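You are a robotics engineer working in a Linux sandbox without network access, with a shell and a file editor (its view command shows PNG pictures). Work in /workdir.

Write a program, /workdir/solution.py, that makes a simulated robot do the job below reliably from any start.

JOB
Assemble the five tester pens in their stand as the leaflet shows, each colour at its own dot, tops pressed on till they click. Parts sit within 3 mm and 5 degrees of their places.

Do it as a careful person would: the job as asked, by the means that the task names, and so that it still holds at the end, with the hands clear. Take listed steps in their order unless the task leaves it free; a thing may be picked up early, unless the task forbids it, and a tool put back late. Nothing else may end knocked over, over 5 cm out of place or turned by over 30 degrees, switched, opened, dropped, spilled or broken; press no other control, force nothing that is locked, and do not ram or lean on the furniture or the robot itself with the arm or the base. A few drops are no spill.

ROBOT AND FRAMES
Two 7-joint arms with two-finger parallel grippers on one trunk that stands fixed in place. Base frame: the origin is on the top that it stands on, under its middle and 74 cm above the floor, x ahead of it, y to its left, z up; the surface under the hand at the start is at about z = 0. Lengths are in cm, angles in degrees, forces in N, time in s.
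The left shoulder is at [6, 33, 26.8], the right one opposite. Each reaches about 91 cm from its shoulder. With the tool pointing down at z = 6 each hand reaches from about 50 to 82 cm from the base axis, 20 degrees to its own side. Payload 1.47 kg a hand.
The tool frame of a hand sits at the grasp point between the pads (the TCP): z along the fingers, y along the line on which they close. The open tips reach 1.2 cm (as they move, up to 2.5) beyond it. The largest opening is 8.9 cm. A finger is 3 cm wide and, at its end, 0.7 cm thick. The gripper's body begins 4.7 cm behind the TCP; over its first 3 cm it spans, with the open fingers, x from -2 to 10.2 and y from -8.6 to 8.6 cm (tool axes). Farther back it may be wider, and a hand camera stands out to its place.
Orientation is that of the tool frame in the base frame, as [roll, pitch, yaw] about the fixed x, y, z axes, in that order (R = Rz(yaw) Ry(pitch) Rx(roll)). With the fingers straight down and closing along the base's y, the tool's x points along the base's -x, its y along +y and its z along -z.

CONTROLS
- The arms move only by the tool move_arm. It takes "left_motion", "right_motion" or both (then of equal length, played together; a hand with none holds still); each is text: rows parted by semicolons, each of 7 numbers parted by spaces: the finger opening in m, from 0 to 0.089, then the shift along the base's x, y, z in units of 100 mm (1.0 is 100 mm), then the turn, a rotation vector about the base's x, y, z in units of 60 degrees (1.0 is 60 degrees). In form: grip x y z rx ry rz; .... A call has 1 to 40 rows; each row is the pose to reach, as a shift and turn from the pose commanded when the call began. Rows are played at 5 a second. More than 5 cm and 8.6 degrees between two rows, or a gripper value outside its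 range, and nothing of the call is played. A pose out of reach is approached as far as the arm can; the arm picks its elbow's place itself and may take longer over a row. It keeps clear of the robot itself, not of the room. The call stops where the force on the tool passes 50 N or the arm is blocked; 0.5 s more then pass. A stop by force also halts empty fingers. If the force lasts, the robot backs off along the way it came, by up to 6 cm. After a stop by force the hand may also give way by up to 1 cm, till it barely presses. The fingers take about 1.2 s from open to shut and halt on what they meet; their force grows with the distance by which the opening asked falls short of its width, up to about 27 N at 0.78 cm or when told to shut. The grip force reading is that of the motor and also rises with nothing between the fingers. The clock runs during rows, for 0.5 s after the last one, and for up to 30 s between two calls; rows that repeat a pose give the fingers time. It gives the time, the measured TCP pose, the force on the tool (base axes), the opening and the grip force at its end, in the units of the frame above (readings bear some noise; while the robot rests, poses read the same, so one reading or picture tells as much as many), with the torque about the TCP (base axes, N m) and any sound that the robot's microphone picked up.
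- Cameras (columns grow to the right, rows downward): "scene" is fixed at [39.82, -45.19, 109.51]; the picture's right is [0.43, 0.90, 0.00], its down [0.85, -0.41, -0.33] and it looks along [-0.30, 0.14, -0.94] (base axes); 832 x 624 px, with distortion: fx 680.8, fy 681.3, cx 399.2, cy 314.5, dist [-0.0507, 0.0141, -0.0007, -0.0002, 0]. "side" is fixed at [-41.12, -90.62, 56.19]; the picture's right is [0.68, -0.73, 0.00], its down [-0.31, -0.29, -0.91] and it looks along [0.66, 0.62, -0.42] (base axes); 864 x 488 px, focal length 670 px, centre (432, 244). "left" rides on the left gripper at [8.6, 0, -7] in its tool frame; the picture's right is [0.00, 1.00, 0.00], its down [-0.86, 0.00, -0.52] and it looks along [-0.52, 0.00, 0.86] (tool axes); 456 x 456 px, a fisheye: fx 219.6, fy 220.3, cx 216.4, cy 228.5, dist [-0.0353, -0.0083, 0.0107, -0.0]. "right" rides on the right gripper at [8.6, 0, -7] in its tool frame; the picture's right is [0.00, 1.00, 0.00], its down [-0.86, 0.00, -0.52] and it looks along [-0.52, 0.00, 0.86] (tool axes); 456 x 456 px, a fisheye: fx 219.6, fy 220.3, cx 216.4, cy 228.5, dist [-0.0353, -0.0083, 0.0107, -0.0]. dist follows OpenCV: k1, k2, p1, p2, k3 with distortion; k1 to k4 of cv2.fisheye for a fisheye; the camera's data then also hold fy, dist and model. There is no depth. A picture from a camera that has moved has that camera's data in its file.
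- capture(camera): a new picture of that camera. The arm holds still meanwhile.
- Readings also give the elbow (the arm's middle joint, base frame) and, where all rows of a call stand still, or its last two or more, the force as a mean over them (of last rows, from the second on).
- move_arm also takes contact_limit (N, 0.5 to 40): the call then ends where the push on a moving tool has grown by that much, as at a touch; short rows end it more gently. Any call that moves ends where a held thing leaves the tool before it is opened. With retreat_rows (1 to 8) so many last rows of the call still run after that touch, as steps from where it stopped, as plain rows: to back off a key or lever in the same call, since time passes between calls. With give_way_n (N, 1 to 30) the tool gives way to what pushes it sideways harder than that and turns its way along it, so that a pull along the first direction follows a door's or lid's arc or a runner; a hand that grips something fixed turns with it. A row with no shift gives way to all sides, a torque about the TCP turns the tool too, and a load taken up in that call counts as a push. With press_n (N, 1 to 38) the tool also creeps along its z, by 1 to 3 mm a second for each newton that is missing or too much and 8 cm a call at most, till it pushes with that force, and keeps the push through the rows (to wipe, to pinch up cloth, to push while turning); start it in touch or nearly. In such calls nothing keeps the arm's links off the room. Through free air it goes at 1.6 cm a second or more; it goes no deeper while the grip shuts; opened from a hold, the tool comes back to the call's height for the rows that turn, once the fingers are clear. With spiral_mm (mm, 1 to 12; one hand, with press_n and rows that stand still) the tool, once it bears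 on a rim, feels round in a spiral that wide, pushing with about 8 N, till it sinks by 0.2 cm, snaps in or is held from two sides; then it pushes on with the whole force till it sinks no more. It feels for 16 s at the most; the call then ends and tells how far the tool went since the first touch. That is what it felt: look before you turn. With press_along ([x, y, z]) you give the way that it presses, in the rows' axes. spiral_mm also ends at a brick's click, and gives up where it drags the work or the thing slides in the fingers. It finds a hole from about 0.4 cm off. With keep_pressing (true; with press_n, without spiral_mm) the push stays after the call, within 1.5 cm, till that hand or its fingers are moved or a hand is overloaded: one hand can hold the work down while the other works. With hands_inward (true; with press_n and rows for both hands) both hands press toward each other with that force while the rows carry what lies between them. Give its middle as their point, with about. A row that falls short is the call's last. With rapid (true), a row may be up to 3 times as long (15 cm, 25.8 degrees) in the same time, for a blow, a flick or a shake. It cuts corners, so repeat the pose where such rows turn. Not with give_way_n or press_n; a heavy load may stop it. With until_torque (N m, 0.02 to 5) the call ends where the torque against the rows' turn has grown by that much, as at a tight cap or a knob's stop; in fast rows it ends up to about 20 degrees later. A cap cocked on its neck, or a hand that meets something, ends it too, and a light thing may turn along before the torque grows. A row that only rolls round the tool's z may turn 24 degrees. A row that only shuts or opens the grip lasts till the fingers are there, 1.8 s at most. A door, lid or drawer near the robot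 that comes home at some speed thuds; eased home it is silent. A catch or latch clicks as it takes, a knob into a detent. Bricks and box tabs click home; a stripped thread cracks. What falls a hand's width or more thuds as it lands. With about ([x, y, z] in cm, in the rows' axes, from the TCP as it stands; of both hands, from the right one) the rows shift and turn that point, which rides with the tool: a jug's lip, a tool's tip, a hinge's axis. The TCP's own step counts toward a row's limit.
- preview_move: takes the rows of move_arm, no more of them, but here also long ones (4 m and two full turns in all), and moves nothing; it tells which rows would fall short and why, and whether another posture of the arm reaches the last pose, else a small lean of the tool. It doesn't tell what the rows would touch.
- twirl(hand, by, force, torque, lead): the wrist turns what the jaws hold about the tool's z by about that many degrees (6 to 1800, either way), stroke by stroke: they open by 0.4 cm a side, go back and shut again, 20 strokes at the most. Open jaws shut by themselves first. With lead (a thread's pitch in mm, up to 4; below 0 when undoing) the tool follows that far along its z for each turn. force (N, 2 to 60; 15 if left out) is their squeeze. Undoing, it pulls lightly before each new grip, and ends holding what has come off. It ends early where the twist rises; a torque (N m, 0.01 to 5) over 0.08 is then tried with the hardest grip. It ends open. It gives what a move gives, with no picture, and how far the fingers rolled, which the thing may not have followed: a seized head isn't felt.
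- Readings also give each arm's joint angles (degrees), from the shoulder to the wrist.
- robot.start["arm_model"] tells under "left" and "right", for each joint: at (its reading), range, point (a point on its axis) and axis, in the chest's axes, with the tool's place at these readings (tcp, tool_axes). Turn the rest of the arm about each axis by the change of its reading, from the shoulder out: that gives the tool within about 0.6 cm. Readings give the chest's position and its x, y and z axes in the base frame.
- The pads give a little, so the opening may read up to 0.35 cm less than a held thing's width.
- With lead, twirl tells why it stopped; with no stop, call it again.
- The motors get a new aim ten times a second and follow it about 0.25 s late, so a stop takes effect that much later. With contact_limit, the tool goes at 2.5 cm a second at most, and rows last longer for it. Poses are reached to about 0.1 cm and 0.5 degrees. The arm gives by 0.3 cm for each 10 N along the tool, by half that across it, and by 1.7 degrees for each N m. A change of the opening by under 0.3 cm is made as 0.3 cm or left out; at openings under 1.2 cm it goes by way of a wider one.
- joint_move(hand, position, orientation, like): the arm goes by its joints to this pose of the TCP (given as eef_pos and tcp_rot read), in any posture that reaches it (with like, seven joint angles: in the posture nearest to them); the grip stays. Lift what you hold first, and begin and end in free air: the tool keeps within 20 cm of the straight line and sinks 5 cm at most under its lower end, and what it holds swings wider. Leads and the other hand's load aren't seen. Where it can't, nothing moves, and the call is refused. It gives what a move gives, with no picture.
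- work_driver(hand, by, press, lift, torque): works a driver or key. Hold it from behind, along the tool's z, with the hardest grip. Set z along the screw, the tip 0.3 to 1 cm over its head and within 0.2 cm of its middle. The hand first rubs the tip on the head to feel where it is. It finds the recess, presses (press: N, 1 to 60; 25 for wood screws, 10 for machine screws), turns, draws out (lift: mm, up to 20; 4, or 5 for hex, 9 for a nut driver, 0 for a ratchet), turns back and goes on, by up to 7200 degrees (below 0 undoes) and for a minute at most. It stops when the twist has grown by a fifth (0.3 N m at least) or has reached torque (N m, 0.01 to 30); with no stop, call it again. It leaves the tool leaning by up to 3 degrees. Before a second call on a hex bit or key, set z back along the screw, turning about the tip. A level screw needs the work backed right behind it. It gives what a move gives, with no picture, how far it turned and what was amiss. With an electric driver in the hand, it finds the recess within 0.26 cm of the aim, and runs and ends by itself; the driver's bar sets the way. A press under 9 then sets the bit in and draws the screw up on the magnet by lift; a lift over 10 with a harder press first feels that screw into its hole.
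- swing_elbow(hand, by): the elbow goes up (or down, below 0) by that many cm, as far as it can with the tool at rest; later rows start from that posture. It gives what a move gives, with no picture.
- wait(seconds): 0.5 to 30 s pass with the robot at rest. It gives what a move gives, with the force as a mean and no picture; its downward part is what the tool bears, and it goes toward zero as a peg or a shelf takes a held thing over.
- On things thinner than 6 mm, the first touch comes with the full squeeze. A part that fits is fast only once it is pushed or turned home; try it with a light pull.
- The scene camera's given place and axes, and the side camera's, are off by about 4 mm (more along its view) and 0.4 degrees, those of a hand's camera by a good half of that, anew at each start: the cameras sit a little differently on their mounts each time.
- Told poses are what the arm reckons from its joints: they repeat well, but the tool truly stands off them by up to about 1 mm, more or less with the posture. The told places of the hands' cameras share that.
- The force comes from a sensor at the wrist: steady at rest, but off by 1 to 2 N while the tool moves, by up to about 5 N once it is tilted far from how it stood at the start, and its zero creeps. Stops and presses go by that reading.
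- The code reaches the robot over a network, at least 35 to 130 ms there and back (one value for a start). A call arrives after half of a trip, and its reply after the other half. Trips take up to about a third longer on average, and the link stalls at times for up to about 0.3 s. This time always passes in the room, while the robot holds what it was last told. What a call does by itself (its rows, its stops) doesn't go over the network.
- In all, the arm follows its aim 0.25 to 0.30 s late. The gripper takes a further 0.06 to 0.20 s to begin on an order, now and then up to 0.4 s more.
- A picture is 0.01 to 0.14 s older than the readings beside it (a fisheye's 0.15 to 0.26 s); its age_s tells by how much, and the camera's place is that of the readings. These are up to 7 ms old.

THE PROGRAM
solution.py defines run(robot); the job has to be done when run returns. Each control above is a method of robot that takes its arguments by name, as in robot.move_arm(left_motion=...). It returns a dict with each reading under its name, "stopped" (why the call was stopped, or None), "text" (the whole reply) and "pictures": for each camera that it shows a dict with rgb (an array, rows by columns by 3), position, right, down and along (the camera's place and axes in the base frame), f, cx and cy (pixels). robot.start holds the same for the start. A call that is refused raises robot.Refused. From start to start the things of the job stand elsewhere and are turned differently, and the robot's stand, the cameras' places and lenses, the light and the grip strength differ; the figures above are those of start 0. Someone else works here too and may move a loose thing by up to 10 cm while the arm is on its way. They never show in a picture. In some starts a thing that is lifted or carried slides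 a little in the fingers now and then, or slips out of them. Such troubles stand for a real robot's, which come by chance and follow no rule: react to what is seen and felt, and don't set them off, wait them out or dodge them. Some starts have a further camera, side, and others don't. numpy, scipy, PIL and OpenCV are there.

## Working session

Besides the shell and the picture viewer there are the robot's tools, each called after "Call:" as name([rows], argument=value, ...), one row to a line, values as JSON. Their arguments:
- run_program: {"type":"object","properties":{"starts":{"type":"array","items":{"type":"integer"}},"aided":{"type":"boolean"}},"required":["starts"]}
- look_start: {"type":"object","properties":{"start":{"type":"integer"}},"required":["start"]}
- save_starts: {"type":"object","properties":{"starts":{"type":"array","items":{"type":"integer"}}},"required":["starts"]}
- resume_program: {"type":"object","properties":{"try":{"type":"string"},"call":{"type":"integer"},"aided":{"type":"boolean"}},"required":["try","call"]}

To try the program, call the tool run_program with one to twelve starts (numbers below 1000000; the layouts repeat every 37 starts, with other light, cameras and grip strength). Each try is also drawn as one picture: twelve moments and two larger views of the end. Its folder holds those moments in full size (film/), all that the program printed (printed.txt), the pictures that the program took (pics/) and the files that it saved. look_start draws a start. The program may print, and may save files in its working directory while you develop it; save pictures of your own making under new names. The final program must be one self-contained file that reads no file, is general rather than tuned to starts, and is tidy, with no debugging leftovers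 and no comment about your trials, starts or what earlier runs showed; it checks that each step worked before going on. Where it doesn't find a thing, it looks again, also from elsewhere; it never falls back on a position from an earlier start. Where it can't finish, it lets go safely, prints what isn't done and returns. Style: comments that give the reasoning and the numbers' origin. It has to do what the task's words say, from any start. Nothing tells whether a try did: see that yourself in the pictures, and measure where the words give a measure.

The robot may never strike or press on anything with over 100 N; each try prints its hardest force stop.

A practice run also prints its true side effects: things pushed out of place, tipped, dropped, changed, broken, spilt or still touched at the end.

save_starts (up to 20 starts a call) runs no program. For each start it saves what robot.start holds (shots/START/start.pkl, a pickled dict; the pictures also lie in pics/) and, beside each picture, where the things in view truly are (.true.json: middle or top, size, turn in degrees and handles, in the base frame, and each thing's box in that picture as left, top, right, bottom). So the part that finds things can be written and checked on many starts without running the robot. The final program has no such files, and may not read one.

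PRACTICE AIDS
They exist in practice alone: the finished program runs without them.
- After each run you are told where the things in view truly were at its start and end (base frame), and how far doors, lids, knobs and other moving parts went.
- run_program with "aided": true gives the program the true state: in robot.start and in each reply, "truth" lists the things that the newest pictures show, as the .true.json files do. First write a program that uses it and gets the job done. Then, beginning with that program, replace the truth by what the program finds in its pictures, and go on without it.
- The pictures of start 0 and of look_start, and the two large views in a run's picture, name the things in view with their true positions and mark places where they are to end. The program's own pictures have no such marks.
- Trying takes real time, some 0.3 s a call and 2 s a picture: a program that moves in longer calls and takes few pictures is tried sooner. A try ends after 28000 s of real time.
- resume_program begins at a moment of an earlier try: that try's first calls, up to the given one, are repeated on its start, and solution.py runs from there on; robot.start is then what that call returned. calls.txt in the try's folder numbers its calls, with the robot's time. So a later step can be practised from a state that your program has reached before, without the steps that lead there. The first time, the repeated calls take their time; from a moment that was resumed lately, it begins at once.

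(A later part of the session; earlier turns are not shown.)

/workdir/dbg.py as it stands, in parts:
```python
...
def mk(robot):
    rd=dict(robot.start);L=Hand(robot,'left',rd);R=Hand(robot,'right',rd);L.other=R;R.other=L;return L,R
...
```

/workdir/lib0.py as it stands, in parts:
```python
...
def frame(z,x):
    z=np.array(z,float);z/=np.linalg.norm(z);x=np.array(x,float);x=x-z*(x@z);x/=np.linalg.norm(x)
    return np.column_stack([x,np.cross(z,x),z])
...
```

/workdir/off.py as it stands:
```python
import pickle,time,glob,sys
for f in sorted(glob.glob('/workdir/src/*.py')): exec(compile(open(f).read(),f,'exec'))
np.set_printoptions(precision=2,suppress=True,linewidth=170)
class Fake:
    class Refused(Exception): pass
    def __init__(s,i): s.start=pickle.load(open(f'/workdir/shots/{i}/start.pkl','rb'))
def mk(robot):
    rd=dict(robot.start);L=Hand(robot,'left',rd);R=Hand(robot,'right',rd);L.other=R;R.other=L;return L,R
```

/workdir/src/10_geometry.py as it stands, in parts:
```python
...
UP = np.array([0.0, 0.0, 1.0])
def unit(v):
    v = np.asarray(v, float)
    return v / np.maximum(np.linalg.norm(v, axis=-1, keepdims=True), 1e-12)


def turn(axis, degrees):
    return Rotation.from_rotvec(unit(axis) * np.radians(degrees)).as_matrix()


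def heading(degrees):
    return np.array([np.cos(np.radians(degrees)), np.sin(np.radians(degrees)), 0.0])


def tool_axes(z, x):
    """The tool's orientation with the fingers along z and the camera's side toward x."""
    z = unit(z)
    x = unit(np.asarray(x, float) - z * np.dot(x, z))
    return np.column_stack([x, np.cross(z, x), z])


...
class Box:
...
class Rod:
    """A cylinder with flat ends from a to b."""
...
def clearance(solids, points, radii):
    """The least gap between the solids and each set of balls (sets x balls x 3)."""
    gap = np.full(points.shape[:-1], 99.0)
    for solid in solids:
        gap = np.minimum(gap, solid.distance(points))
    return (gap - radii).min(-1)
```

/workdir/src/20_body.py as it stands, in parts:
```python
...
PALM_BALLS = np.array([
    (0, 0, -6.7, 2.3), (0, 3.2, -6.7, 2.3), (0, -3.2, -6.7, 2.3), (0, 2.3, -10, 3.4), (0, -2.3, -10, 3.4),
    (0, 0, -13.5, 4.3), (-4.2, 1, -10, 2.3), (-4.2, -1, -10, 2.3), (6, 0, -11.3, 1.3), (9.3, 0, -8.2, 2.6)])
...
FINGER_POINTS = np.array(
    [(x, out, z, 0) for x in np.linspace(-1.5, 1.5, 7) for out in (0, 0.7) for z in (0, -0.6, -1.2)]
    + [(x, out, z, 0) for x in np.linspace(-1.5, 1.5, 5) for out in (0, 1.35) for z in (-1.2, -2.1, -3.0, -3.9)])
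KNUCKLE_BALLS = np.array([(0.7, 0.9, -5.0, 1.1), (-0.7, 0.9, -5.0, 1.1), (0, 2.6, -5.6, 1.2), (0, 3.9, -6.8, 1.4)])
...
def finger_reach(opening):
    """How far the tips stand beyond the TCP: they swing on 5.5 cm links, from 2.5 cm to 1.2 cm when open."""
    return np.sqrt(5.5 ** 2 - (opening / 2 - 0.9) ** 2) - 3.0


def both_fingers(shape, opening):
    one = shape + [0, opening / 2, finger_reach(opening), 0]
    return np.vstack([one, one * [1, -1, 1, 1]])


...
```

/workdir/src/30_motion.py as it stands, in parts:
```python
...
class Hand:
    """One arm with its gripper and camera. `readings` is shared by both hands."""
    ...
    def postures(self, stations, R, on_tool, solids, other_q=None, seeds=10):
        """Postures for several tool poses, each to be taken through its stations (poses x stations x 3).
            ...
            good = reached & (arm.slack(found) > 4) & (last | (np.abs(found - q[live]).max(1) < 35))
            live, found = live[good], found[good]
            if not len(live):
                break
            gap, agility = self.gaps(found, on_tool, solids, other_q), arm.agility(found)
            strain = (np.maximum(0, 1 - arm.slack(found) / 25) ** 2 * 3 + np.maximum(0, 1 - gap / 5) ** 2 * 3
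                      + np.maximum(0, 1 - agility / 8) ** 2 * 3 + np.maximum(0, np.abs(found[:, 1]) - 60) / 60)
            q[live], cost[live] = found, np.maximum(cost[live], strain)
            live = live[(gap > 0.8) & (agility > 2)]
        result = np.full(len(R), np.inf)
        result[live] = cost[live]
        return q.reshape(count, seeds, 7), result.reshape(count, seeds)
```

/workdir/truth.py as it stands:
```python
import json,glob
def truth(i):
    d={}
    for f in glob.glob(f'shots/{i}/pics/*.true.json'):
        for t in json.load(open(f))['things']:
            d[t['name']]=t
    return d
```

```bash
cd /workdir && cat > src/40_parts.py <<'E'
# ---------------------------------------------------------------- the parts, and ways to hold them

COLOURS = ('black', 'blue', 'red', 'green', 'orange')
# Each part as cylinders (from, to, radius) along its axis, counted from the end that points down in the pen.
SHAPES = {'barrel': ((0, 1.85, 0.45), (1.85, 11.8, 0.6)),
          'refill': ((0, 9.0, 0.25), (9.0, 10.5, 0.3)),
          'top': ((0, 0.8, 0.33), (0.8, 2.8, 0.65), (2.8, 3.6, 0.43))}


class Part:
    def __init__(self, kind, colour, tip, axis):
        self.kind, self.colour, self.tip, self.axis = kind, colour, np.asarray(tip, float), unit(axis)
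        self.length, self.radius = SHAPES[kind][-1][1], max(r for _, _, r in SHAPES[kind])

    name = property(lambda self: '%s %s' % (self.colour, self.kind))
    centre = property(lambda self: self.at(self.length / 2))
    upright = property(lambda self: self.axis[2] > 0.9)

    def at(self, along):
        return self.tip + np.multiply.outer(along, self.axis)

    def placed(self, tip, axis):
        return Part(self.kind, self.colour, tip, axis)

    def solids(self):
        return [Rod(self.at(a), self.at(b), r) for a, b, r in SHAPES[self.kind]]

    def balls(self):
        along = np.linspace(0.3, self.length - 0.3, int(self.length) + 2)
        return np.column_stack([self.at(along), np.full(len(along), self.radius + 0.1)])


class Grip:
    """A part as it lies in the tool frame. `cost` tells how much less sure this hold is than the best."""

    def __init__(self, part, width, cost=0.0):
        self.part, self.width, self.cost = part, width, cost

    @classmethod
    def across(cls, part, lean, along, depth, flip, cost):
        """The pads on the part's sides. The fingers lean from square to its axis (0) toward its upper end (90);
        their leading corner is `along` its axis and `depth` past it; `flip` says on which side the camera is."""
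        c, s = np.cos(np.radians(lean)), np.sin(np.radians(lean))
        axis, normal = np.array([flip * c, 0, -s]), np.array([-flip * s, 0, -c])
        corner = np.array([1.5 * flip, 0, finger_reach(2 * part.radius)])
        return cls(part.placed(corner + depth * normal - along * axis, axis), 2 * part.radius, cost)

    @classmethod
    def endwise(cls, part, offset, depth, flip, cost):
        """The pads on the part's two ends, with its axis `offset` from their middle."""
        tip = [offset, -flip * part.length / 2, finger_reach(part.length) - depth]
        return cls(part.placed(tip, [0, flip, 0]), part.length, cost)

    def poses(self, part, spins):
        """Tool poses that hold the part where it is, spun about its axis from the one with the tool lowest down."""
        own, world = (tool_axes(a, b) for a, b in ((self.part.axis, [1e-3, 0, 1]), (part.axis, [1e-3, 0, -1])))
        R = np.array([turn(part.axis, spin) @ world @ own.T for spin in spins])
        return part.tip - R @ self.part.tip, R
E
cat > tw.py <<'E'
# truth-based world for offline tests
from off import *
from truth import truth
def world(i):
    t=truth(i)
    bl=[v for k,v in t.items() if 'barrel' in k];rf=[v for k,v in t.items() if 'refill' in k]
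    Sx=np.median([v['centre'][0] for v in bl])-1.1 if bl else np.median([v['centre'][0] for v in rf])-4.7
    off={'blue':34.5,'orange':30.3,'red':26.1,'black':21.9,'green':17.7}
    Sy=np.median([v['centre'][1]-off[v['name'].split()[0]] for v in bl])
    I=np.eye(3)
    fix=dict(table=Box([0,0,-5],I,[400,400,10]),board=Box([Sx+.2,Sy,0.45],I,[15.5,75,0.9]),stand=Box([Sx,Sy,3.4],I,[7,23,5]),
      block=Box([Sx+4.7,Sy-26,3.15],I,[3.6,21,4.5]),rack=Box([Sx-3.2,Sy-26,1.7],I,[3.5,20.8,1.6]),
      rail1=Box([Sx+1.1-3.2,Sy+26.1,1.75],I,[1.2,21,1.7]),rail2=Box([Sx+1.1+3.2,Sy+26.1,1.75],I,[1.2,21,1.7]))
    parts={}
    for k,v in t.items():
        w=k.split()
        if 'barrel' in k: parts['barrel',w[0]]=Part('barrel',w[0],np.array(v['centre'])-[5.9,0,0],[1,0,0])
        elif 'refill' in k: parts['refill',w[1]]=Part('refill',w[1],np.array(v['centre'])-[0,0,5.25],[0,0,1])
        elif 'pen top' in k:
            a=UP if v['tilt']<20 else heading(v['yaw']+90)
            parts['top',w[0]]=Part('top',w[0],np.array(v['centre'])-1.8*a,a)
    return Sx,Sy,fix,parts
E
cat > t6.py <<'E'
from tw import *
def gap(g,part,solids,opening):
    p,R=g.poses(part,[0])
    sh=np.vstack([both_fingers(np.vstack([FINGER_POINTS,KNUCKLE_BALLS]),opening),PALM_BALLS])
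    P=np.concatenate([placed(sh,p+UP*h,R) for h in (0,1,2.5,5)],1)
    return clearance(solids,P,np.tile(sh[:,3],4))[0]
n=0;res=[]
for i in range(37):
    Sx,Sy,fix,parts=world(i)
    tops=[p for k,p in parts.items() if k[0]=='top']
    for p in tops:
        if p.upright: continue
        sol=[fix[k] for k in('stand','block','rack')]+[s for o in tops if o is not p for s in o.solids()]
        if p.tip[2]<1.0: sol.append(fix['board'])
        for sg in (1,-1):
            q=p.placed(p.centre-sg*1.8*p.axis,sg*p.axis)
            d=max(gap(Grip.across(q,l,s,.5,f,0),q,sol,2.0) for l,s in((0,3.9),(0,4.4),(20,3.0),(30,2.6),(45,2.4),(45,2.0)) for f in(1,-1))
            r=max(gap(Grip.across(q,l,s,.5,f,0),q,sol,2.0) for l,s in[(0,s) for s in np.arange(1.7,5,.4)]+[(l,s) for l in(20,40) for s in(1.7,2.1,2.5)] for f in(1,-1))
            e=max(gap(Grip.endwise(q,o,.5,f,0),q,sol,4.3) for o in(-1.2,-.8,-.4,0,.4,.8,1.2) for f in(1,-1))
            res.append((d,r,e))
            if max(d,r,e)<0.15: print(i,p.colour,sg,p.centre-[Sx,Sy,0],q.axis,'%.2f %.2f %.2f'%(d,r,e))
res=np.array(res);print(len(res),(res>0.15).mean(0),(res.max(1)>0.15).mean(),(res[:,:2].max(1)>0.15).mean())
E
python3 t6.py
```

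```text
0 black 1 [  2.1 -24.4   1.5] [-0.29  0.96  0.  ] -1.49 -1.42 -0.51
0 black -1 [  2.1 -24.4   1.5] [ 0.29 -0.96 -0.  ] -1.74 -1.42 -0.51
0 blue 1 [  2.2 -33.4   1.5] [0.28 0.96 0.  ] -1.72 -1.53 -0.55
0 blue -1 [  2.2 -33.4   1.5] [-0.28 -0.96 -0.  ] -1.60 -1.53 -0.55
0 green 1 [ -2.4 -12.2   1.5] [-1.   -0.05  0.  ] -1.38 -1.00 -0.39
0 green -1 [ -2.4 -12.2   1.5] [ 1.    0.05 -0.  ] -1.76 -1.00 -0.39
0 orange 1 [  0.2 -14.1   1.5] [-0.34 -0.94  0.  ] 0.14 0.00 -0.93
0 orange -1 [  0.2 -14.1   1.5] [ 0.34  0.94 -0.  ] -0.37 -0.00 -0.93
1 blue 1 [  1.1 -28.4   1.5] [-0.93  0.36  0.  ] -0.23 -0.07 -1.57
1 blue -1 [  1.1 -28.4   1.5] [ 0.93 -0.36 -0.  ] -1.00 -0.07 -1.57
1 red 1 [ -6.2 -35.2   1.5] [0.41 0.91 0.  ] -0.62 -0.26 -0.23
1 red -1 [ -6.2 -35.2   1.5] [-0.41 -0.91 -0.  ] -0.44 -0.26 -0.23
2 black 1 [ -6.3 -28.    1.5] [ 0.6 -0.8  0. ] -0.62 -0.30 -0.60
2 black -1 [ -6.3 -28.    1.5] [-0.6  0.8 -0. ] -0.29 -0.28 -0.60
2 blue 1 [  1.6 -29.6   1.5] [0.67 0.74 0.  ] -1.64 -0.38 -1.26
2 blue -1 [  1.6 -29.6   1.5] [-0.67 -0.74 -0.  ] -0.71 -0.38 -1.26
3 black 1 [  0.2 -24.7   1.5] [0.63 0.78 0.  ] -0.45 -0.36 -0.77
3 black -1 [  0.2 -24.7   1.5] [-0.63 -0.78 -0.  ] -0.47 -0.36 -0.77
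3 blue 1 [ -6.2 -34.9   1.5] [0.47 0.88 0.  ] -0.62 -0.30 -0.35
3 blue -1 [ -6.2 -34.9   1.5] [-0.47 -0.88 -0.  ] -0.44 -0.30 -0.35
5 black 1 [  0.4 -25.9   1.5] [-0.84  0.54  0.  ] -0.31 -0.33 -0.77
5 black -1 [  0.4 -25.9   1.5] [ 0.84 -0.54 -0.  ] -0.54 -0.33 -0.77
5 blue 1 [ -5.8 -31.    1.5] [0.24 0.97 0.  ] -0.70 -0.70 -0.23
5 blue -1 [ -5.8 -31.    1.5] [-0.24 -0.97 -0.  ] -0.70 -0.70 -0.23
5 orange 1 [ -6.  -22.2   1.5] [-0.24  0.97  0.  ] -0.65 -0.58 -0.09
5 orange -1 [ -6.  -22.2   1.5] [ 0.24 -0.97 -0.  ] -0.66 -0.58 -0.09
6 black 1 [  0.2 -23.9   1.5] [-0.34  0.94  0.  ] -0.43 -0.32 -0.36
6 black -1 [  0.2 -23.9   1.5] [ 0.34 -0.94 -0.  ] -0.34 -0.32 -0.36
6 blue 1 [  1.8 -32.9   1.5] [-0.52  0.86  0.  ] -1.12 -0.86 -0.75
6 blue -1 [  1.8 -32.9   1.5] [ 0.52 -0.86 -0.  ] -1.61 -0.86 -0.75
7 blue 1 [  2.  -31.7   1.5] [0.26 0.97 0.  ] -1.72 -1.34 -0.29
7 blue -1 [  2.  -31.7   1.5] [-0.26 -0.97 -0.  ] -1.43 -1.34 -0.29
7 red 1 [  1.5 -35.6   1.5] [0.09 1.   0.  ] -1.12 -0.60 -0.05
7 red -1 [  1.5 -35.6   1.5] [-0.09 -1.   -0.  ] -0.98 -0.60 -0.05
8 black 1 [ -0.1 -25.9   1.5] [-0.6  0.8  0. ] -0.61 -0.38 -0.77
8 black -1 [ -0.1 -25.9   1.5] [ 0.6 -0.8 -0. ] -0.44 -0.43 -0.77
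8 orange 1 [ -6.4 -21.1   1.5] [0.54 0.84 0.  ] -0.57 -0.30 -0.35
8 orange -1 [ -6.4 -21.1   1.5] [-0.54 -0.84 -0.  ] -0.23 -0.22 -0.35
9 orange 1 [  0.8 -23.6   1.5] [-0.96 -0.29  0.  ] 0.02 -0.04 -1.33
9 orange -1 [  0.8 -23.6   1.5] [ 0.96  0.29 -0.  ] -0.60 -0.04 -1.33
10 blue 1 [  1.1 -31.5   1.5] [-0.77  0.64  0.  ] -0.40 -0.31 -1.07
10 blue -1 [  1.1 -31.5   1.5] [ 0.77 -0.64 -0.  ] -1.32 -0.31 -1.07
11 black 1 [  1.1 -23.6   1.5] [-0.63  0.78  0.  ] -0.41 -0.47 -0.77
11 black -1 [  1.1 -23.6   1.5] [ 0.63 -0.78 -0.  ] -1.35 -0.47 -0.77
11 blue 1 [  0.7 -28.8   1.5] [-0.91  0.42  0.  ] -0.15 -0.17 -1.10
11 blue -1 [  0.7 -28.8   1.5] [ 0.91 -0.42 -0.  ] -0.70 -0.20 -1.10
12 black 1 [ -0.1 -24.3   1.5] [0.48 0.87 0.  ] -0.34 -0.37 -0.71
12 black -1 [ -0.1 -24.3   1.5] [-0.48 -0.87 -0.  ] -0.61 -0.37 -0.71
12 blue 1 [  1.3 -32.2   1.5] [-0.73 -0.68  0.  ] -0.31 -0.38 -1.16
12 blue -1 [  1.3 -32.2   1.5] [ 0.73  0.68 -0.  ] -1.54 -0.38 -1.16
12 red 1 [  1.8 -34.6   1.5] [-0.56 -0.83  0.  ] -0.92 -0.50 -1.10
12 red -1 [  1.8 -34.6   1.5] [ 0.56  0.83 -0.  ] -1.60 -0.50 -1.10
12 orange 1 [ -6.4 -22.4   1.5] [0.59 0.81 0.  ] -0.57 -0.30 -0.47
12 orange -1 [ -6.4 -22.4   1.5] [-0.59 -0.81 -0.  ] -0.20 -0.22 -0.47
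13 black 1 [  1.6 -25.3   1.5] [-0.67  0.74  0.  ] -0.71 -0.38 -1.26
13 black -1 [  1.6 -25.3   1.5] [ 0.67 -0.74 -0.  ] -1.64 -0.38 -1.26
13 blue 1 [ -6.6 -27.    1.5] [-0.77  0.64  0.  ] -0.10 0.13 -0.73
13 blue -1 [ -6.6 -27.    1.5] [ 0.77 -0.64 -0.  ] -0.46 0.13 -0.73
13 orange 1 [ -6.4 -23.4   1.5] [-0.54  0.84  0.  ] -0.23 -0.22 -0.47
13 orange -1 [ -6.4 -23.4   1.5] [ 0.54 -0.84 -0.  ] -0.57 -0.30 -0.47
14 black 1 [  0.5 -27.1   1.5] [0.54 0.84 0.  ] -0.71 -0.39 -0.77
14 black -1 [  0.5 -27.1   1.5] [-0.54 -0.84 -0.  ] -0.38 -0.39 -0.77
14 blue 1 [ -5.7 -29.4   1.5] [0.1  0.99 0.  ] -0.70 -0.70 -0.09
14 blue -1 [ -5.7 -29.4   1.5] [-0.1  -0.99 -0.  ] -0.70 -0.70 -0.09
14 red 1 [ -6.2 -33.9   1.5] [0.45 0.89 0.  ] -0.62 -0.30 -0.31
14 red -1 [ -6.2 -33.9   1.5] [-0.45 -0.89 -0.  ] -0.44 -0.30 -0.31
15 black 1 [  0.3 -27.1   1.5] [0.41 0.91 0.  ] -0.41 -0.37 -0.56
15 black -1 [  0.3 -27.1   1.5] [-0.41 -0.91 -0.  ] -0.38 -0.37 -0.56
15 blue 1 [  0.  -31.6   1.5] [0.64 0.77 0.  ] -0.43 -0.38 -0.77
15 blue -1 [  0.  -31.6   1.5] [-0.64 -0.77 -0.  ] -0.56 -0.38 -0.77
15 green 1 [ -3.8 -13.7   1.5] [-0.79  0.62  0.  ] -0.35 -0.53 -0.09
15 green -1 [ -3.8 -13.7   1.5] [ 0.79 -0.62 -0.  ] -0.38 -0.32 -0.09
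16 red 1 [ -0.5 -36.9   1.5] [0.83 0.56 0.  ] -0.33 -0.28 -0.13
16 red -1 [ -0.5 -36.9   1.5] [-0.83 -0.56 -0.  ] -0.39 -0.28 -0.13
17 orange 1 [  0.7 -23.4   1.5] [0.72 0.69 0.  ] -0.94 -0.40 -0.77
17 orange -1 [  0.7 -23.4   1.5] [-0.72 -0.69 -0.  ] -0.36 -0.40 -0.77
18 black 1 [  0.9 -25.3   1.5] [0.41 0.91 0.  ] -1.00 -0.34 -0.54
18 black -1 [  0.9 -25.3   1.5] [-0.41 -0.91 -0.  ] -0.36 -0.34 -0.54
19 black 1 [ -6.  -28.5   1.5] [0.22 0.97 0.  ] -0.67 -0.58 -0.03
19 black -1 [ -6.  -28.5   1.5] [-0.22 -0.97 -0.  ] -0.65 -0.58 -0.03
20 blue 1 [  0.3 -29.6   1.5] [-0.21  0.98  0.  ] -0.35 -0.31 -0.17
20 blue -1 [  0.3 -29.6   1.5] [ 0.21 -0.98 -0.  ] -0.34 -0.31 -0.17
20 red 1 [  1.3 -33.4   1.5] [-0.84  0.54  0.  ] -0.36 -0.31 -1.44
20 red -1 [  1.3 -33.4   1.5] [ 0.84 -0.54 -0.  ] -1.44 -0.31 -1.44
21 blue 1 [  1.4 -31.5   1.5] [0.66 0.75 0.  ] -1.58 -0.47 -1.02
21 blue -1 [  1.4 -31.5   1.5] [-0.66 -0.75 -0.  ] -0.54 -0.47 -1.02
22 blue 1 [ -6.1 -31.6   1.5] [0.41 0.91 0.  ] -0.65 -0.36 -0.28
22 blue -1 [ -6.1 -31.6   1.5] [-0.41 -0.91 -0.  ] -0.45 -0.36 -0.28
23 blue 1 [  1.9 -30.    1.5] [0.39 0.92 0.  ] -1.69 -1.12 -0.64
23 blue -1 [  1.9 -30.    1.5] [-0.39 -0.92 -0.  ] -1.32 -1.12 -0.64
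24 black 1 [ -0.6 -26.1   1.5] [0.37 0.93 0.  ] -0.69 -0.69 -0.50
24 black -1 [ -0.6 -26.1   1.5] [-0.37 -0.93 -0.  ] -0.69 -0.66 -0.50
24 blue 1 [  2.  -31.7   1.5] [0.84 0.54 0.  ] -1.67 -0.31 -1.73
24 blue -1 [  2.  -31.7   1.5] [-0.84 -0.54 -0.  ] -0.72 -0.31 -1.73
24 red 1 [  0.9 -35.5   1.5] [-0.16 -0.99  0.  ] -0.42 -0.42 -0.07
24 red -1 [  0.9 -35.5   1.5] [ 0.16  0.99 -0.  ] -0.65 -0.42 -0.07
25 black 1 [  2.2 -28.5   1.5] [-0.52  0.86  0.  ] -1.52 -1.26 -1.36
25 black -1 [  2.2 -28.5   1.5] [ 0.52 -0.86 -0.  ] -1.70 -1.26 -1.36
25 red 1 [  1.7 -32.    1.5] [-0.84 -0.54  0.  ] -0.42 -0.33 -1.68
25 red -1 [  1.7 -32.    1.5] [ 0.84  0.54 -0.  ] -1.63 -0.33 -1.68
25 orange 1 [  0.4 -23.5   1.5] [-0.67  0.74  0.  ] -0.38 -0.37 -0.77
25 orange -1 [  0.4 -23.5   1.5] [ 0.67 -0.74 -0.  ] -0.65 -0.42 -0.77
26 orange 1 [  1.  -23.    1.5] [-0.45 -0.89  0.  ] -0.39 -0.36 -0.67
26 orange -1 [  1.  -23.    1.5] [ 0.45  0.89 -0.  ] -1.15 -0.36 -0.67
27 black 1 [ -0.5 -26.2   1.5] [-0.22  0.97  0.  ] -0.69 -0.66 -0.13
27 black -1 [ -0.5 -26.2   1.5] [ 0.22 -0.97 -0.  ] -0.69 -0.68 -0.13
28 blue 1 [  0.4 -27.6   1.5] [0.09 1.   0.  ] -0.32 -0.31 -0.36
28 blue -1 [  0.4 -27.6   1.5] [-0.09 -1.   -0.  ] -0.31 -0.31 -0.36
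28 red 1 [  0.  -30.8   1.5] [-0.26  0.97  0.  ] -0.48 -0.31 -0.37
28 red -1 [  0.  -30.8   1.5] [ 0.26 -0.97 -0.  ] -0.31 -0.31 -0.37
28 green 1 [ -6.1 -18.6   1.5] [0.52 0.86 0.  ] -0.65 -0.30 -0.57
28 green -1 [ -6.1 -18.6   1.5] [-0.52 -0.86 -0.  ] -0.44 -0.30 -0.57
29 black 1 [  0.4 -23.6   1.5] [0.66 0.75 0.  ] -0.65 -0.42 -0.77
29 black -1 [  0.4 -23.6   1.5] [-0.66 -0.75 -0.  ] -0.38 -0.36 -0.77
29 blue 1 [ -5.8 -31.2   1.5] [0.05 1.   0.  ] -0.70 -0.70 -0.16
29 blue -1 [ -5.8 -31.2   1.5] [-0.05 -1.   -0.  ] -0.70 -0.70 -0.16
29 red 1 [ -6.5 -34.9   1.5] [0.62 0.79 0.  ] -0.47 0.03 -0.44
29 red -1 [ -6.5 -34.9   1.5] [-0.62 -0.79 -0.  ] -0.09 0.03 -0.44
30 black 1 [  1.9 -27.4   1.5] [0.37 0.93 0.  ] -1.68 -1.14 -0.59
30 black -1 [  1.9 -27.4   1.5] [-0.37 -0.93 -0.  ] -1.33 -1.14 -0.59
30 blue 1 [  2.2 -30.6   1.5] [0.24 0.97 0.  ] -1.72 -1.56 -0.45
30 blue -1 [  2.2 -30.6   1.5] [-0.24 -0.97 -0.  ] -1.61 -1.56 -0.45
30 orange 1 [ -5.9 -22.2   1.5] [0.19 0.98 0.  ] -0.70 -0.66 -0.01
30 orange -1 [ -5.9 -22.2   1.5] [-0.19 -0.98 -0.  ] -0.70 -0.70 -0.01
31 blue 1 [  1.2 -27.8   1.5] [-0.74  0.67  0.  ] -0.42 -0.39 -1.10
31 blue -1 [  1.2 -27.8   1.5] [ 0.74 -0.67 -0.  ] -1.43 -0.39 -1.10
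32 black 1 [  0.7 -25.6   1.5] [0.71 0.71 0.  ] -0.95 -0.40 -0.77
32 black -1 [  0.7 -25.6   1.5] [-0.71 -0.71 -0.  ] -0.36 -0.40 -0.77
32 blue 1 [  1.4 -28.6   1.5] [0.62 0.79 0.  ] -1.58 -0.40 -0.89
32 blue -1 [  1.4 -28.6   1.5] [-0.62 -0.79 -0.  ] -0.60 -0.40 -0.89
32 red 1 [ -5.8 -30.5   1.5] [0.26 0.97 0.  ] -0.70 -0.70 -0.23
32 red -1 [ -5.8 -30.5   1.5] [-0.26 -0.97 -0.  ] -0.70 -0.70 -0.23
33 black 1 [  0.2 -30.1   1.5] [-0.44  0.9   0.  ] -0.47 -0.38 -0.59
33 black -1 [  0.2 -30.1   1.5] [ 0.44 -0.9  -0.  ] -0.52 -0.45 -0.59
33 blue 1 [  2.1 -31.6   1.5] [0.03 1.   0.  ] -1.61 -1.54 -0.20
33 blue -1 [  2.1 -31.6   1.5] [-0.03 -1.   -0.  ] -1.55 -1.54 -0.20
33 green 1 [ -2.8 -13.8   1.5] [-0.72  0.69  0.  ] -1.00 -0.64 -0.48
33 green -1 [ -2.8 -13.8   1.5] [ 0.72 -0.69 -0.  ] -0.40 -0.52 -0.48
33 orange 1 [ -6.2 -21.5   1.5] [0.5  0.87 0.  ] -0.62 -0.30 -0.43
33 orange -1 [ -6.2 -21.5   1.5] [-0.5  -0.87 -0.  ] -0.42 -0.30 -0.43
34 blue 1 [  1.8 -32.6   1.5] [0.41 0.91 0.  ] -1.70 -1.01 -0.60
34 blue -1 [  1.8 -32.6   1.5] [-0.41 -0.91 -0.  ] -1.21 -1.01 -0.60
36 blue 1 [ -6.  -33.5   1.5] [0.26 0.97 0.  ] -0.66 -0.57 -0.14
36 blue -1 [ -6.  -33.5   1.5] [-0.26 -0.97 -0.  ] -0.65 -0.57 -0.14
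36 orange 1 [ -6.1 -21.4   1.5] [0.26 0.97 0.  ] -0.65 -0.47 -0.04
36 orange -1 [ -6.1 -21.4   1.5] [-0.26 -0.97 -0.  ] -0.60 -0.47 -0.04
234 [0.13 0.18 0.29] 0.37606837606837606 0.1794871794871795
```

```bash
cd /workdir && sed -i 's/^KNUCKLE_BALLS = .*/KNUCKLE_BALLS = np.array([(0.5, 0.9, -5.0, 1.05), (-0.5, 0.9, -5.0, 1.05), (0, 2.6, -5.6, 1.2), (0, 3.9, -6.8, 1.4)])/' src/20_body.py && cat > t7.py <<'E'
from tw import *
import sys
def outline(part):
    side=unit(np.cross(UP,part.axis))
    return np.array([part.at(s)+k*r*side for a,b,r in SHAPES[part.kind] for s in np.linspace(a,b,5) for k in(-1,1)])
def loose(part,solids):
    c=part.centre;floor=c[2]-part.radius;O=outline(part)-c
    out=[]
    for yaw in range(0,360,10):
        x=heading(yaw);y=np.cross(-UP,x)
        xi,eta=O@x,O@y;th=np.degrees(np.arccos(min(1,abs(part.axis@y))))
        for lean in(0,-12,12,-25,25,-40,40):
            R=turn(y,lean)@tool_axes(-UP,x)
            h=part.radius-0.1;t=np.tan(np.radians(abs(lean)))
            sg=1 if R[2,0]<=0 else -1   # low corner at tool x = sg*1.5
            lo,hi=-min(h/max(t,1e-6),3*np.cos(np.radians(lean))),h*t
            for e in np.arange(lo+0.3,hi-0.29,0.15):
                # part centre sits at e from corner along sg*x
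                X=sg*xi+e;ins=(X>lo+0.15)&(X<hi-0.15)
                if not ins.any():continue
                miss=(eta.max()-eta[ins].max())+(eta[ins].min()-eta.min())
                if th<50 and miss>0.12: continue
                if th>=50 and min(e-lo,hi-e)<0.5: continue
                near=(X>lo-.4)&(X<hi+.6);a,b=eta[near].min(),eta[near].max()
                op=b-a+0.7
                corner=c+y*(a+b)/2-sg*e*x;corner[2]=floor+0.1
                p=corner-R@[sg*1.5,0,finger_reach(op)]
                out.append((p,R,op,(b-a) if th<25 else 1.3,th,lean))
    p=np.array([o[0] for o in out]);R=np.array([o[1] for o in out]);op=np.array([o[2] for o in out]);w=np.array([o[3] for o in out])
    g=np.full(len(p),9.);live=np.arange(len(p))
    F=np.vstack([FINGER_POINTS,KNUCKLE_BALLS])
    for o,h,sh in((op,0,F),(w,0,F),((op+w)/2,0,F),(op,1.5,F),(op,0,None),(op,3,None)):
        if not len(live):break
        if sh is None: T=np.broadcast_to(PALM_BALLS,(len(live),)+PALM_BALLS.shape)
        else: T=np.array([both_fingers(sh,k) for k in o[live]])
        P=T[...,:3]@np.swapaxes(R[live],1,2)+p[live,None]+UP*h
        g[live]=np.minimum(g[live],clearance(solids,P,T[...,3])-(0.4 if sh is None else 0));live=live[g[live]>0.12]
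    return [out[k]+(g[k],) for k in live]
tot=0;bad=0;st=[]
for i in range(37):
    Sx,Sy,fix,parts=world(i);L,Rh=mk(Fake(i))
    pens=[Rod([Sx+.7,Sy+u,2],[Sx+.7,Sy+u,16.1],.65) for u in np.arange(-2,3)*4.2]
    tops=[p for k,p in parts.items() if k[0]=='top' and not p.upright]
    tot+=len(tops);prog=True
    while tops and prog:
        prog=False;why=[]
        for p in list(tops):
            sol=[fix[k] for k in('stand','block','rack')]+pens[:2]+[s for o in tops if o is not p for s in o.solids()]
            if p.centre[2]<1.0: sol.append(fix['board'])
            c=loose(p,sol);ok=None
            if c:
                c.sort(key=lambda o:abs(o[5])/30+max(0,.35-o[6])*6+(min(o[4]-12,90-o[4])/30 if o[4]>12 else 0));c=c[:150]
                for h in(Rh,L):
                    S=np.array([[o[0]+UP*6,o[0]] for o in c])
                    q,cost=h.postures(S,np.array([o[1] for o in c]),PALM_BALLS,[fix['table']],Hand.REST,6)
                    k=np.nonzero(np.isfinite(cost.min(1)))[0]
                    if len(k): ok=(h.side,c[k[0]]);break
            if ok: tops.remove(p);prog=True;st.append((ok[0]=='left',ok[1][4],abs(ok[1][5]),ok[1][6]))
            else: why.append((p.colour,(p.centre-[Sx,Sy,0]).round(1),p.axis.round(2),len(c)))
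    for w in (why if tops else []): print(i,Sx,Sy,*w);bad+=1
st=np.array(st);print(tot,bad,'left',st[:,0].sum(),'theta',np.histogram(st[:,1],[0,15,25,35,50,70,91])[0],'lean',np.unique(st[:,2],return_counts=True),'gap',np.histogram(st[:,3],[0,.2,.3,9])[0])
E
time python3 t7.py
```

```text
0 20.799999999999997 -14.5 green [ -2.4 -12.2   1.5] [-1.   -0.05  0.  ] 0
0 20.799999999999997 -14.5 orange [  0.2 -14.1   1.5] [-0.34 -0.94  0.  ] 0Traceback (most recent call last):
  File "/workdir/t7.py", line 55, in <module>
    q,cost=h.postures(S,np.array([o[1] for o in c]),PALM_BALLS,[fix['table']],Hand.REST,6)
           ~~~~~~~~~~^^^^^^^^^^^^^^^^^^^^^^^^^^^^^^^^^^^^^^^^^^^^^^^^^^^^^^^^^^^^^^^^^^^^^
  File "/workdir/src/30_motion.py", line 168, in postures
    found, reached = arm.solve(stations[live, k], R[live], q[live], 30 if last else 8)
                     ~~~~~~~~~^^^^^^^^^^^^^^^^^^^^^^^^^^^^^^^^^^^^^^^^^^^^^^^^^^^^^^^^
  File "/workdir/src/20_body.py", line 100, in solve
    if np.abs(error).max() < 0.01:
       ~~~~~~~~~~~~~~~~~^^
    return umr_maximum(a, axis, None, out, keepdims, initial, where)
ValueError: zero-size array to reduction operation maximum which has no identity

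real	0m12.200s
user	0m10.756s
sys	0m0.770s
```

```bash
cd /workdir && python3 - <<'E'
s=open('src/30_motion.py').read()
s=s.replace("""            live = live[(gap > 0.8) & (agility > 2)]
""","""            live = live[(gap > 0.8) & (agility > 2)]
            if not len(live):
                break
""")
open('src/30_motion.py','w').write(s)
E
time python3 t7.py
```

```text
0 20.799999999999997 -14.5 green [ -2.4 -12.2   1.5] [-1.   -0.05  0.  ] 0
0 20.799999999999997 -14.5 orange [  0.2 -14.1   1.5] [-0.34 -0.94  0.  ] 0
7 20.799999999999997 -9.5 blue [  2.  -31.7   1.5] [0.26 0.97 0.  ] 0
7 20.799999999999997 -9.5 red [  1.5 -35.6   1.5] [0.09 1.   0.  ] 0
7 20.799999999999997 -9.5 orange [ -5.8 -22.6   1.5] [0.07 1.   0.  ] 13
12 25.799999999999997 -9.5 blue [  1.3 -32.2   1.5] [-0.73 -0.68  0.  ] 0
12 25.799999999999997 -9.5 red [  1.8 -34.6   1.5] [-0.56 -0.83  0.  ] 0
13 30.799999999999997 5.5 blue [ -6.6 -27.    1.5] [-0.77  0.64  0.  ] 0
13 30.799999999999997 5.5 orange [ -6.4 -23.4   1.5] [-0.54  0.84  0.  ] 0
14 30.799999999999997 5.5 blue [ -5.7 -29.4   1.5] [0.1  0.99 0.  ] 0
14 30.799999999999997 5.5 red [ -6.2 -33.9   1.5] [0.45 0.89 0.  ] 0
17 20.799999999999997 -14.5 green [ -5.9 -17.1   1.5] [0.03 1.   0.  ] 54
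19 20.799999999999997 -9.5 black [ -6.  -28.5   1.5] [0.22 0.97 0.  ] 26
20 25.799999999999997 -14.5 blue [  0.3 -29.6   1.5] [-0.21  0.98  0.  ] 0
20 25.799999999999997 -14.5 red [  1.3 -33.4   1.5] [-0.84  0.54  0.  ] 0
24 20.799999999999997 5.5 blue [  2.  -31.7   1.5] [0.84 0.54 0.  ] 0
24 20.799999999999997 5.5 red [  0.9 -35.5   1.5] [-0.16 -0.99  0.  ] 0
25 20.799999999999997 -19.5 black [  2.2 -28.5   1.5] [-0.52  0.86  0.  ] 0
28 20.799999999999997 -4.5 blue [  0.4 -27.6   1.5] [0.09 1.   0.  ] 0
28 20.799999999999997 -4.5 red [  0.  -30.8   1.5] [-0.26  0.97  0.  ] 0
30 25.799999999999997 -14.5 black [  1.9 -27.4   1.5] [0.37 0.93 0.  ] 0
30 25.799999999999997 -14.5 blue [  2.2 -30.6   1.5] [0.24 0.97 0.  ] 0
32 20.799999999999997 5.5 black [  0.7 -25.6   1.5] [0.71 0.71 0.  ] 0
32 20.799999999999997 5.5 blue [  1.4 -28.6   1.5] [0.62 0.79 0.  ] 0
33 20.799999999999997 -19.5 black [  0.2 -30.1   1.5] [-0.44  0.9   0.  ] 0
33 20.799999999999997 -19.5 blue [  2.1 -31.6   1.5] [0.03 1.   0.  ] 0
33 20.799999999999997 -19.5 orange [ -6.2 -21.5   1.5] [0.5  0.87 0.  ] 14
117 27 left 14.0 theta [43 14  8 12  8  5] lean (array([ 0., 12., 25.]), array([62, 23,  5])) gap [ 8 12 70]
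real	0m50.270s
user	0m48.904s
sys	0m1.037s
```

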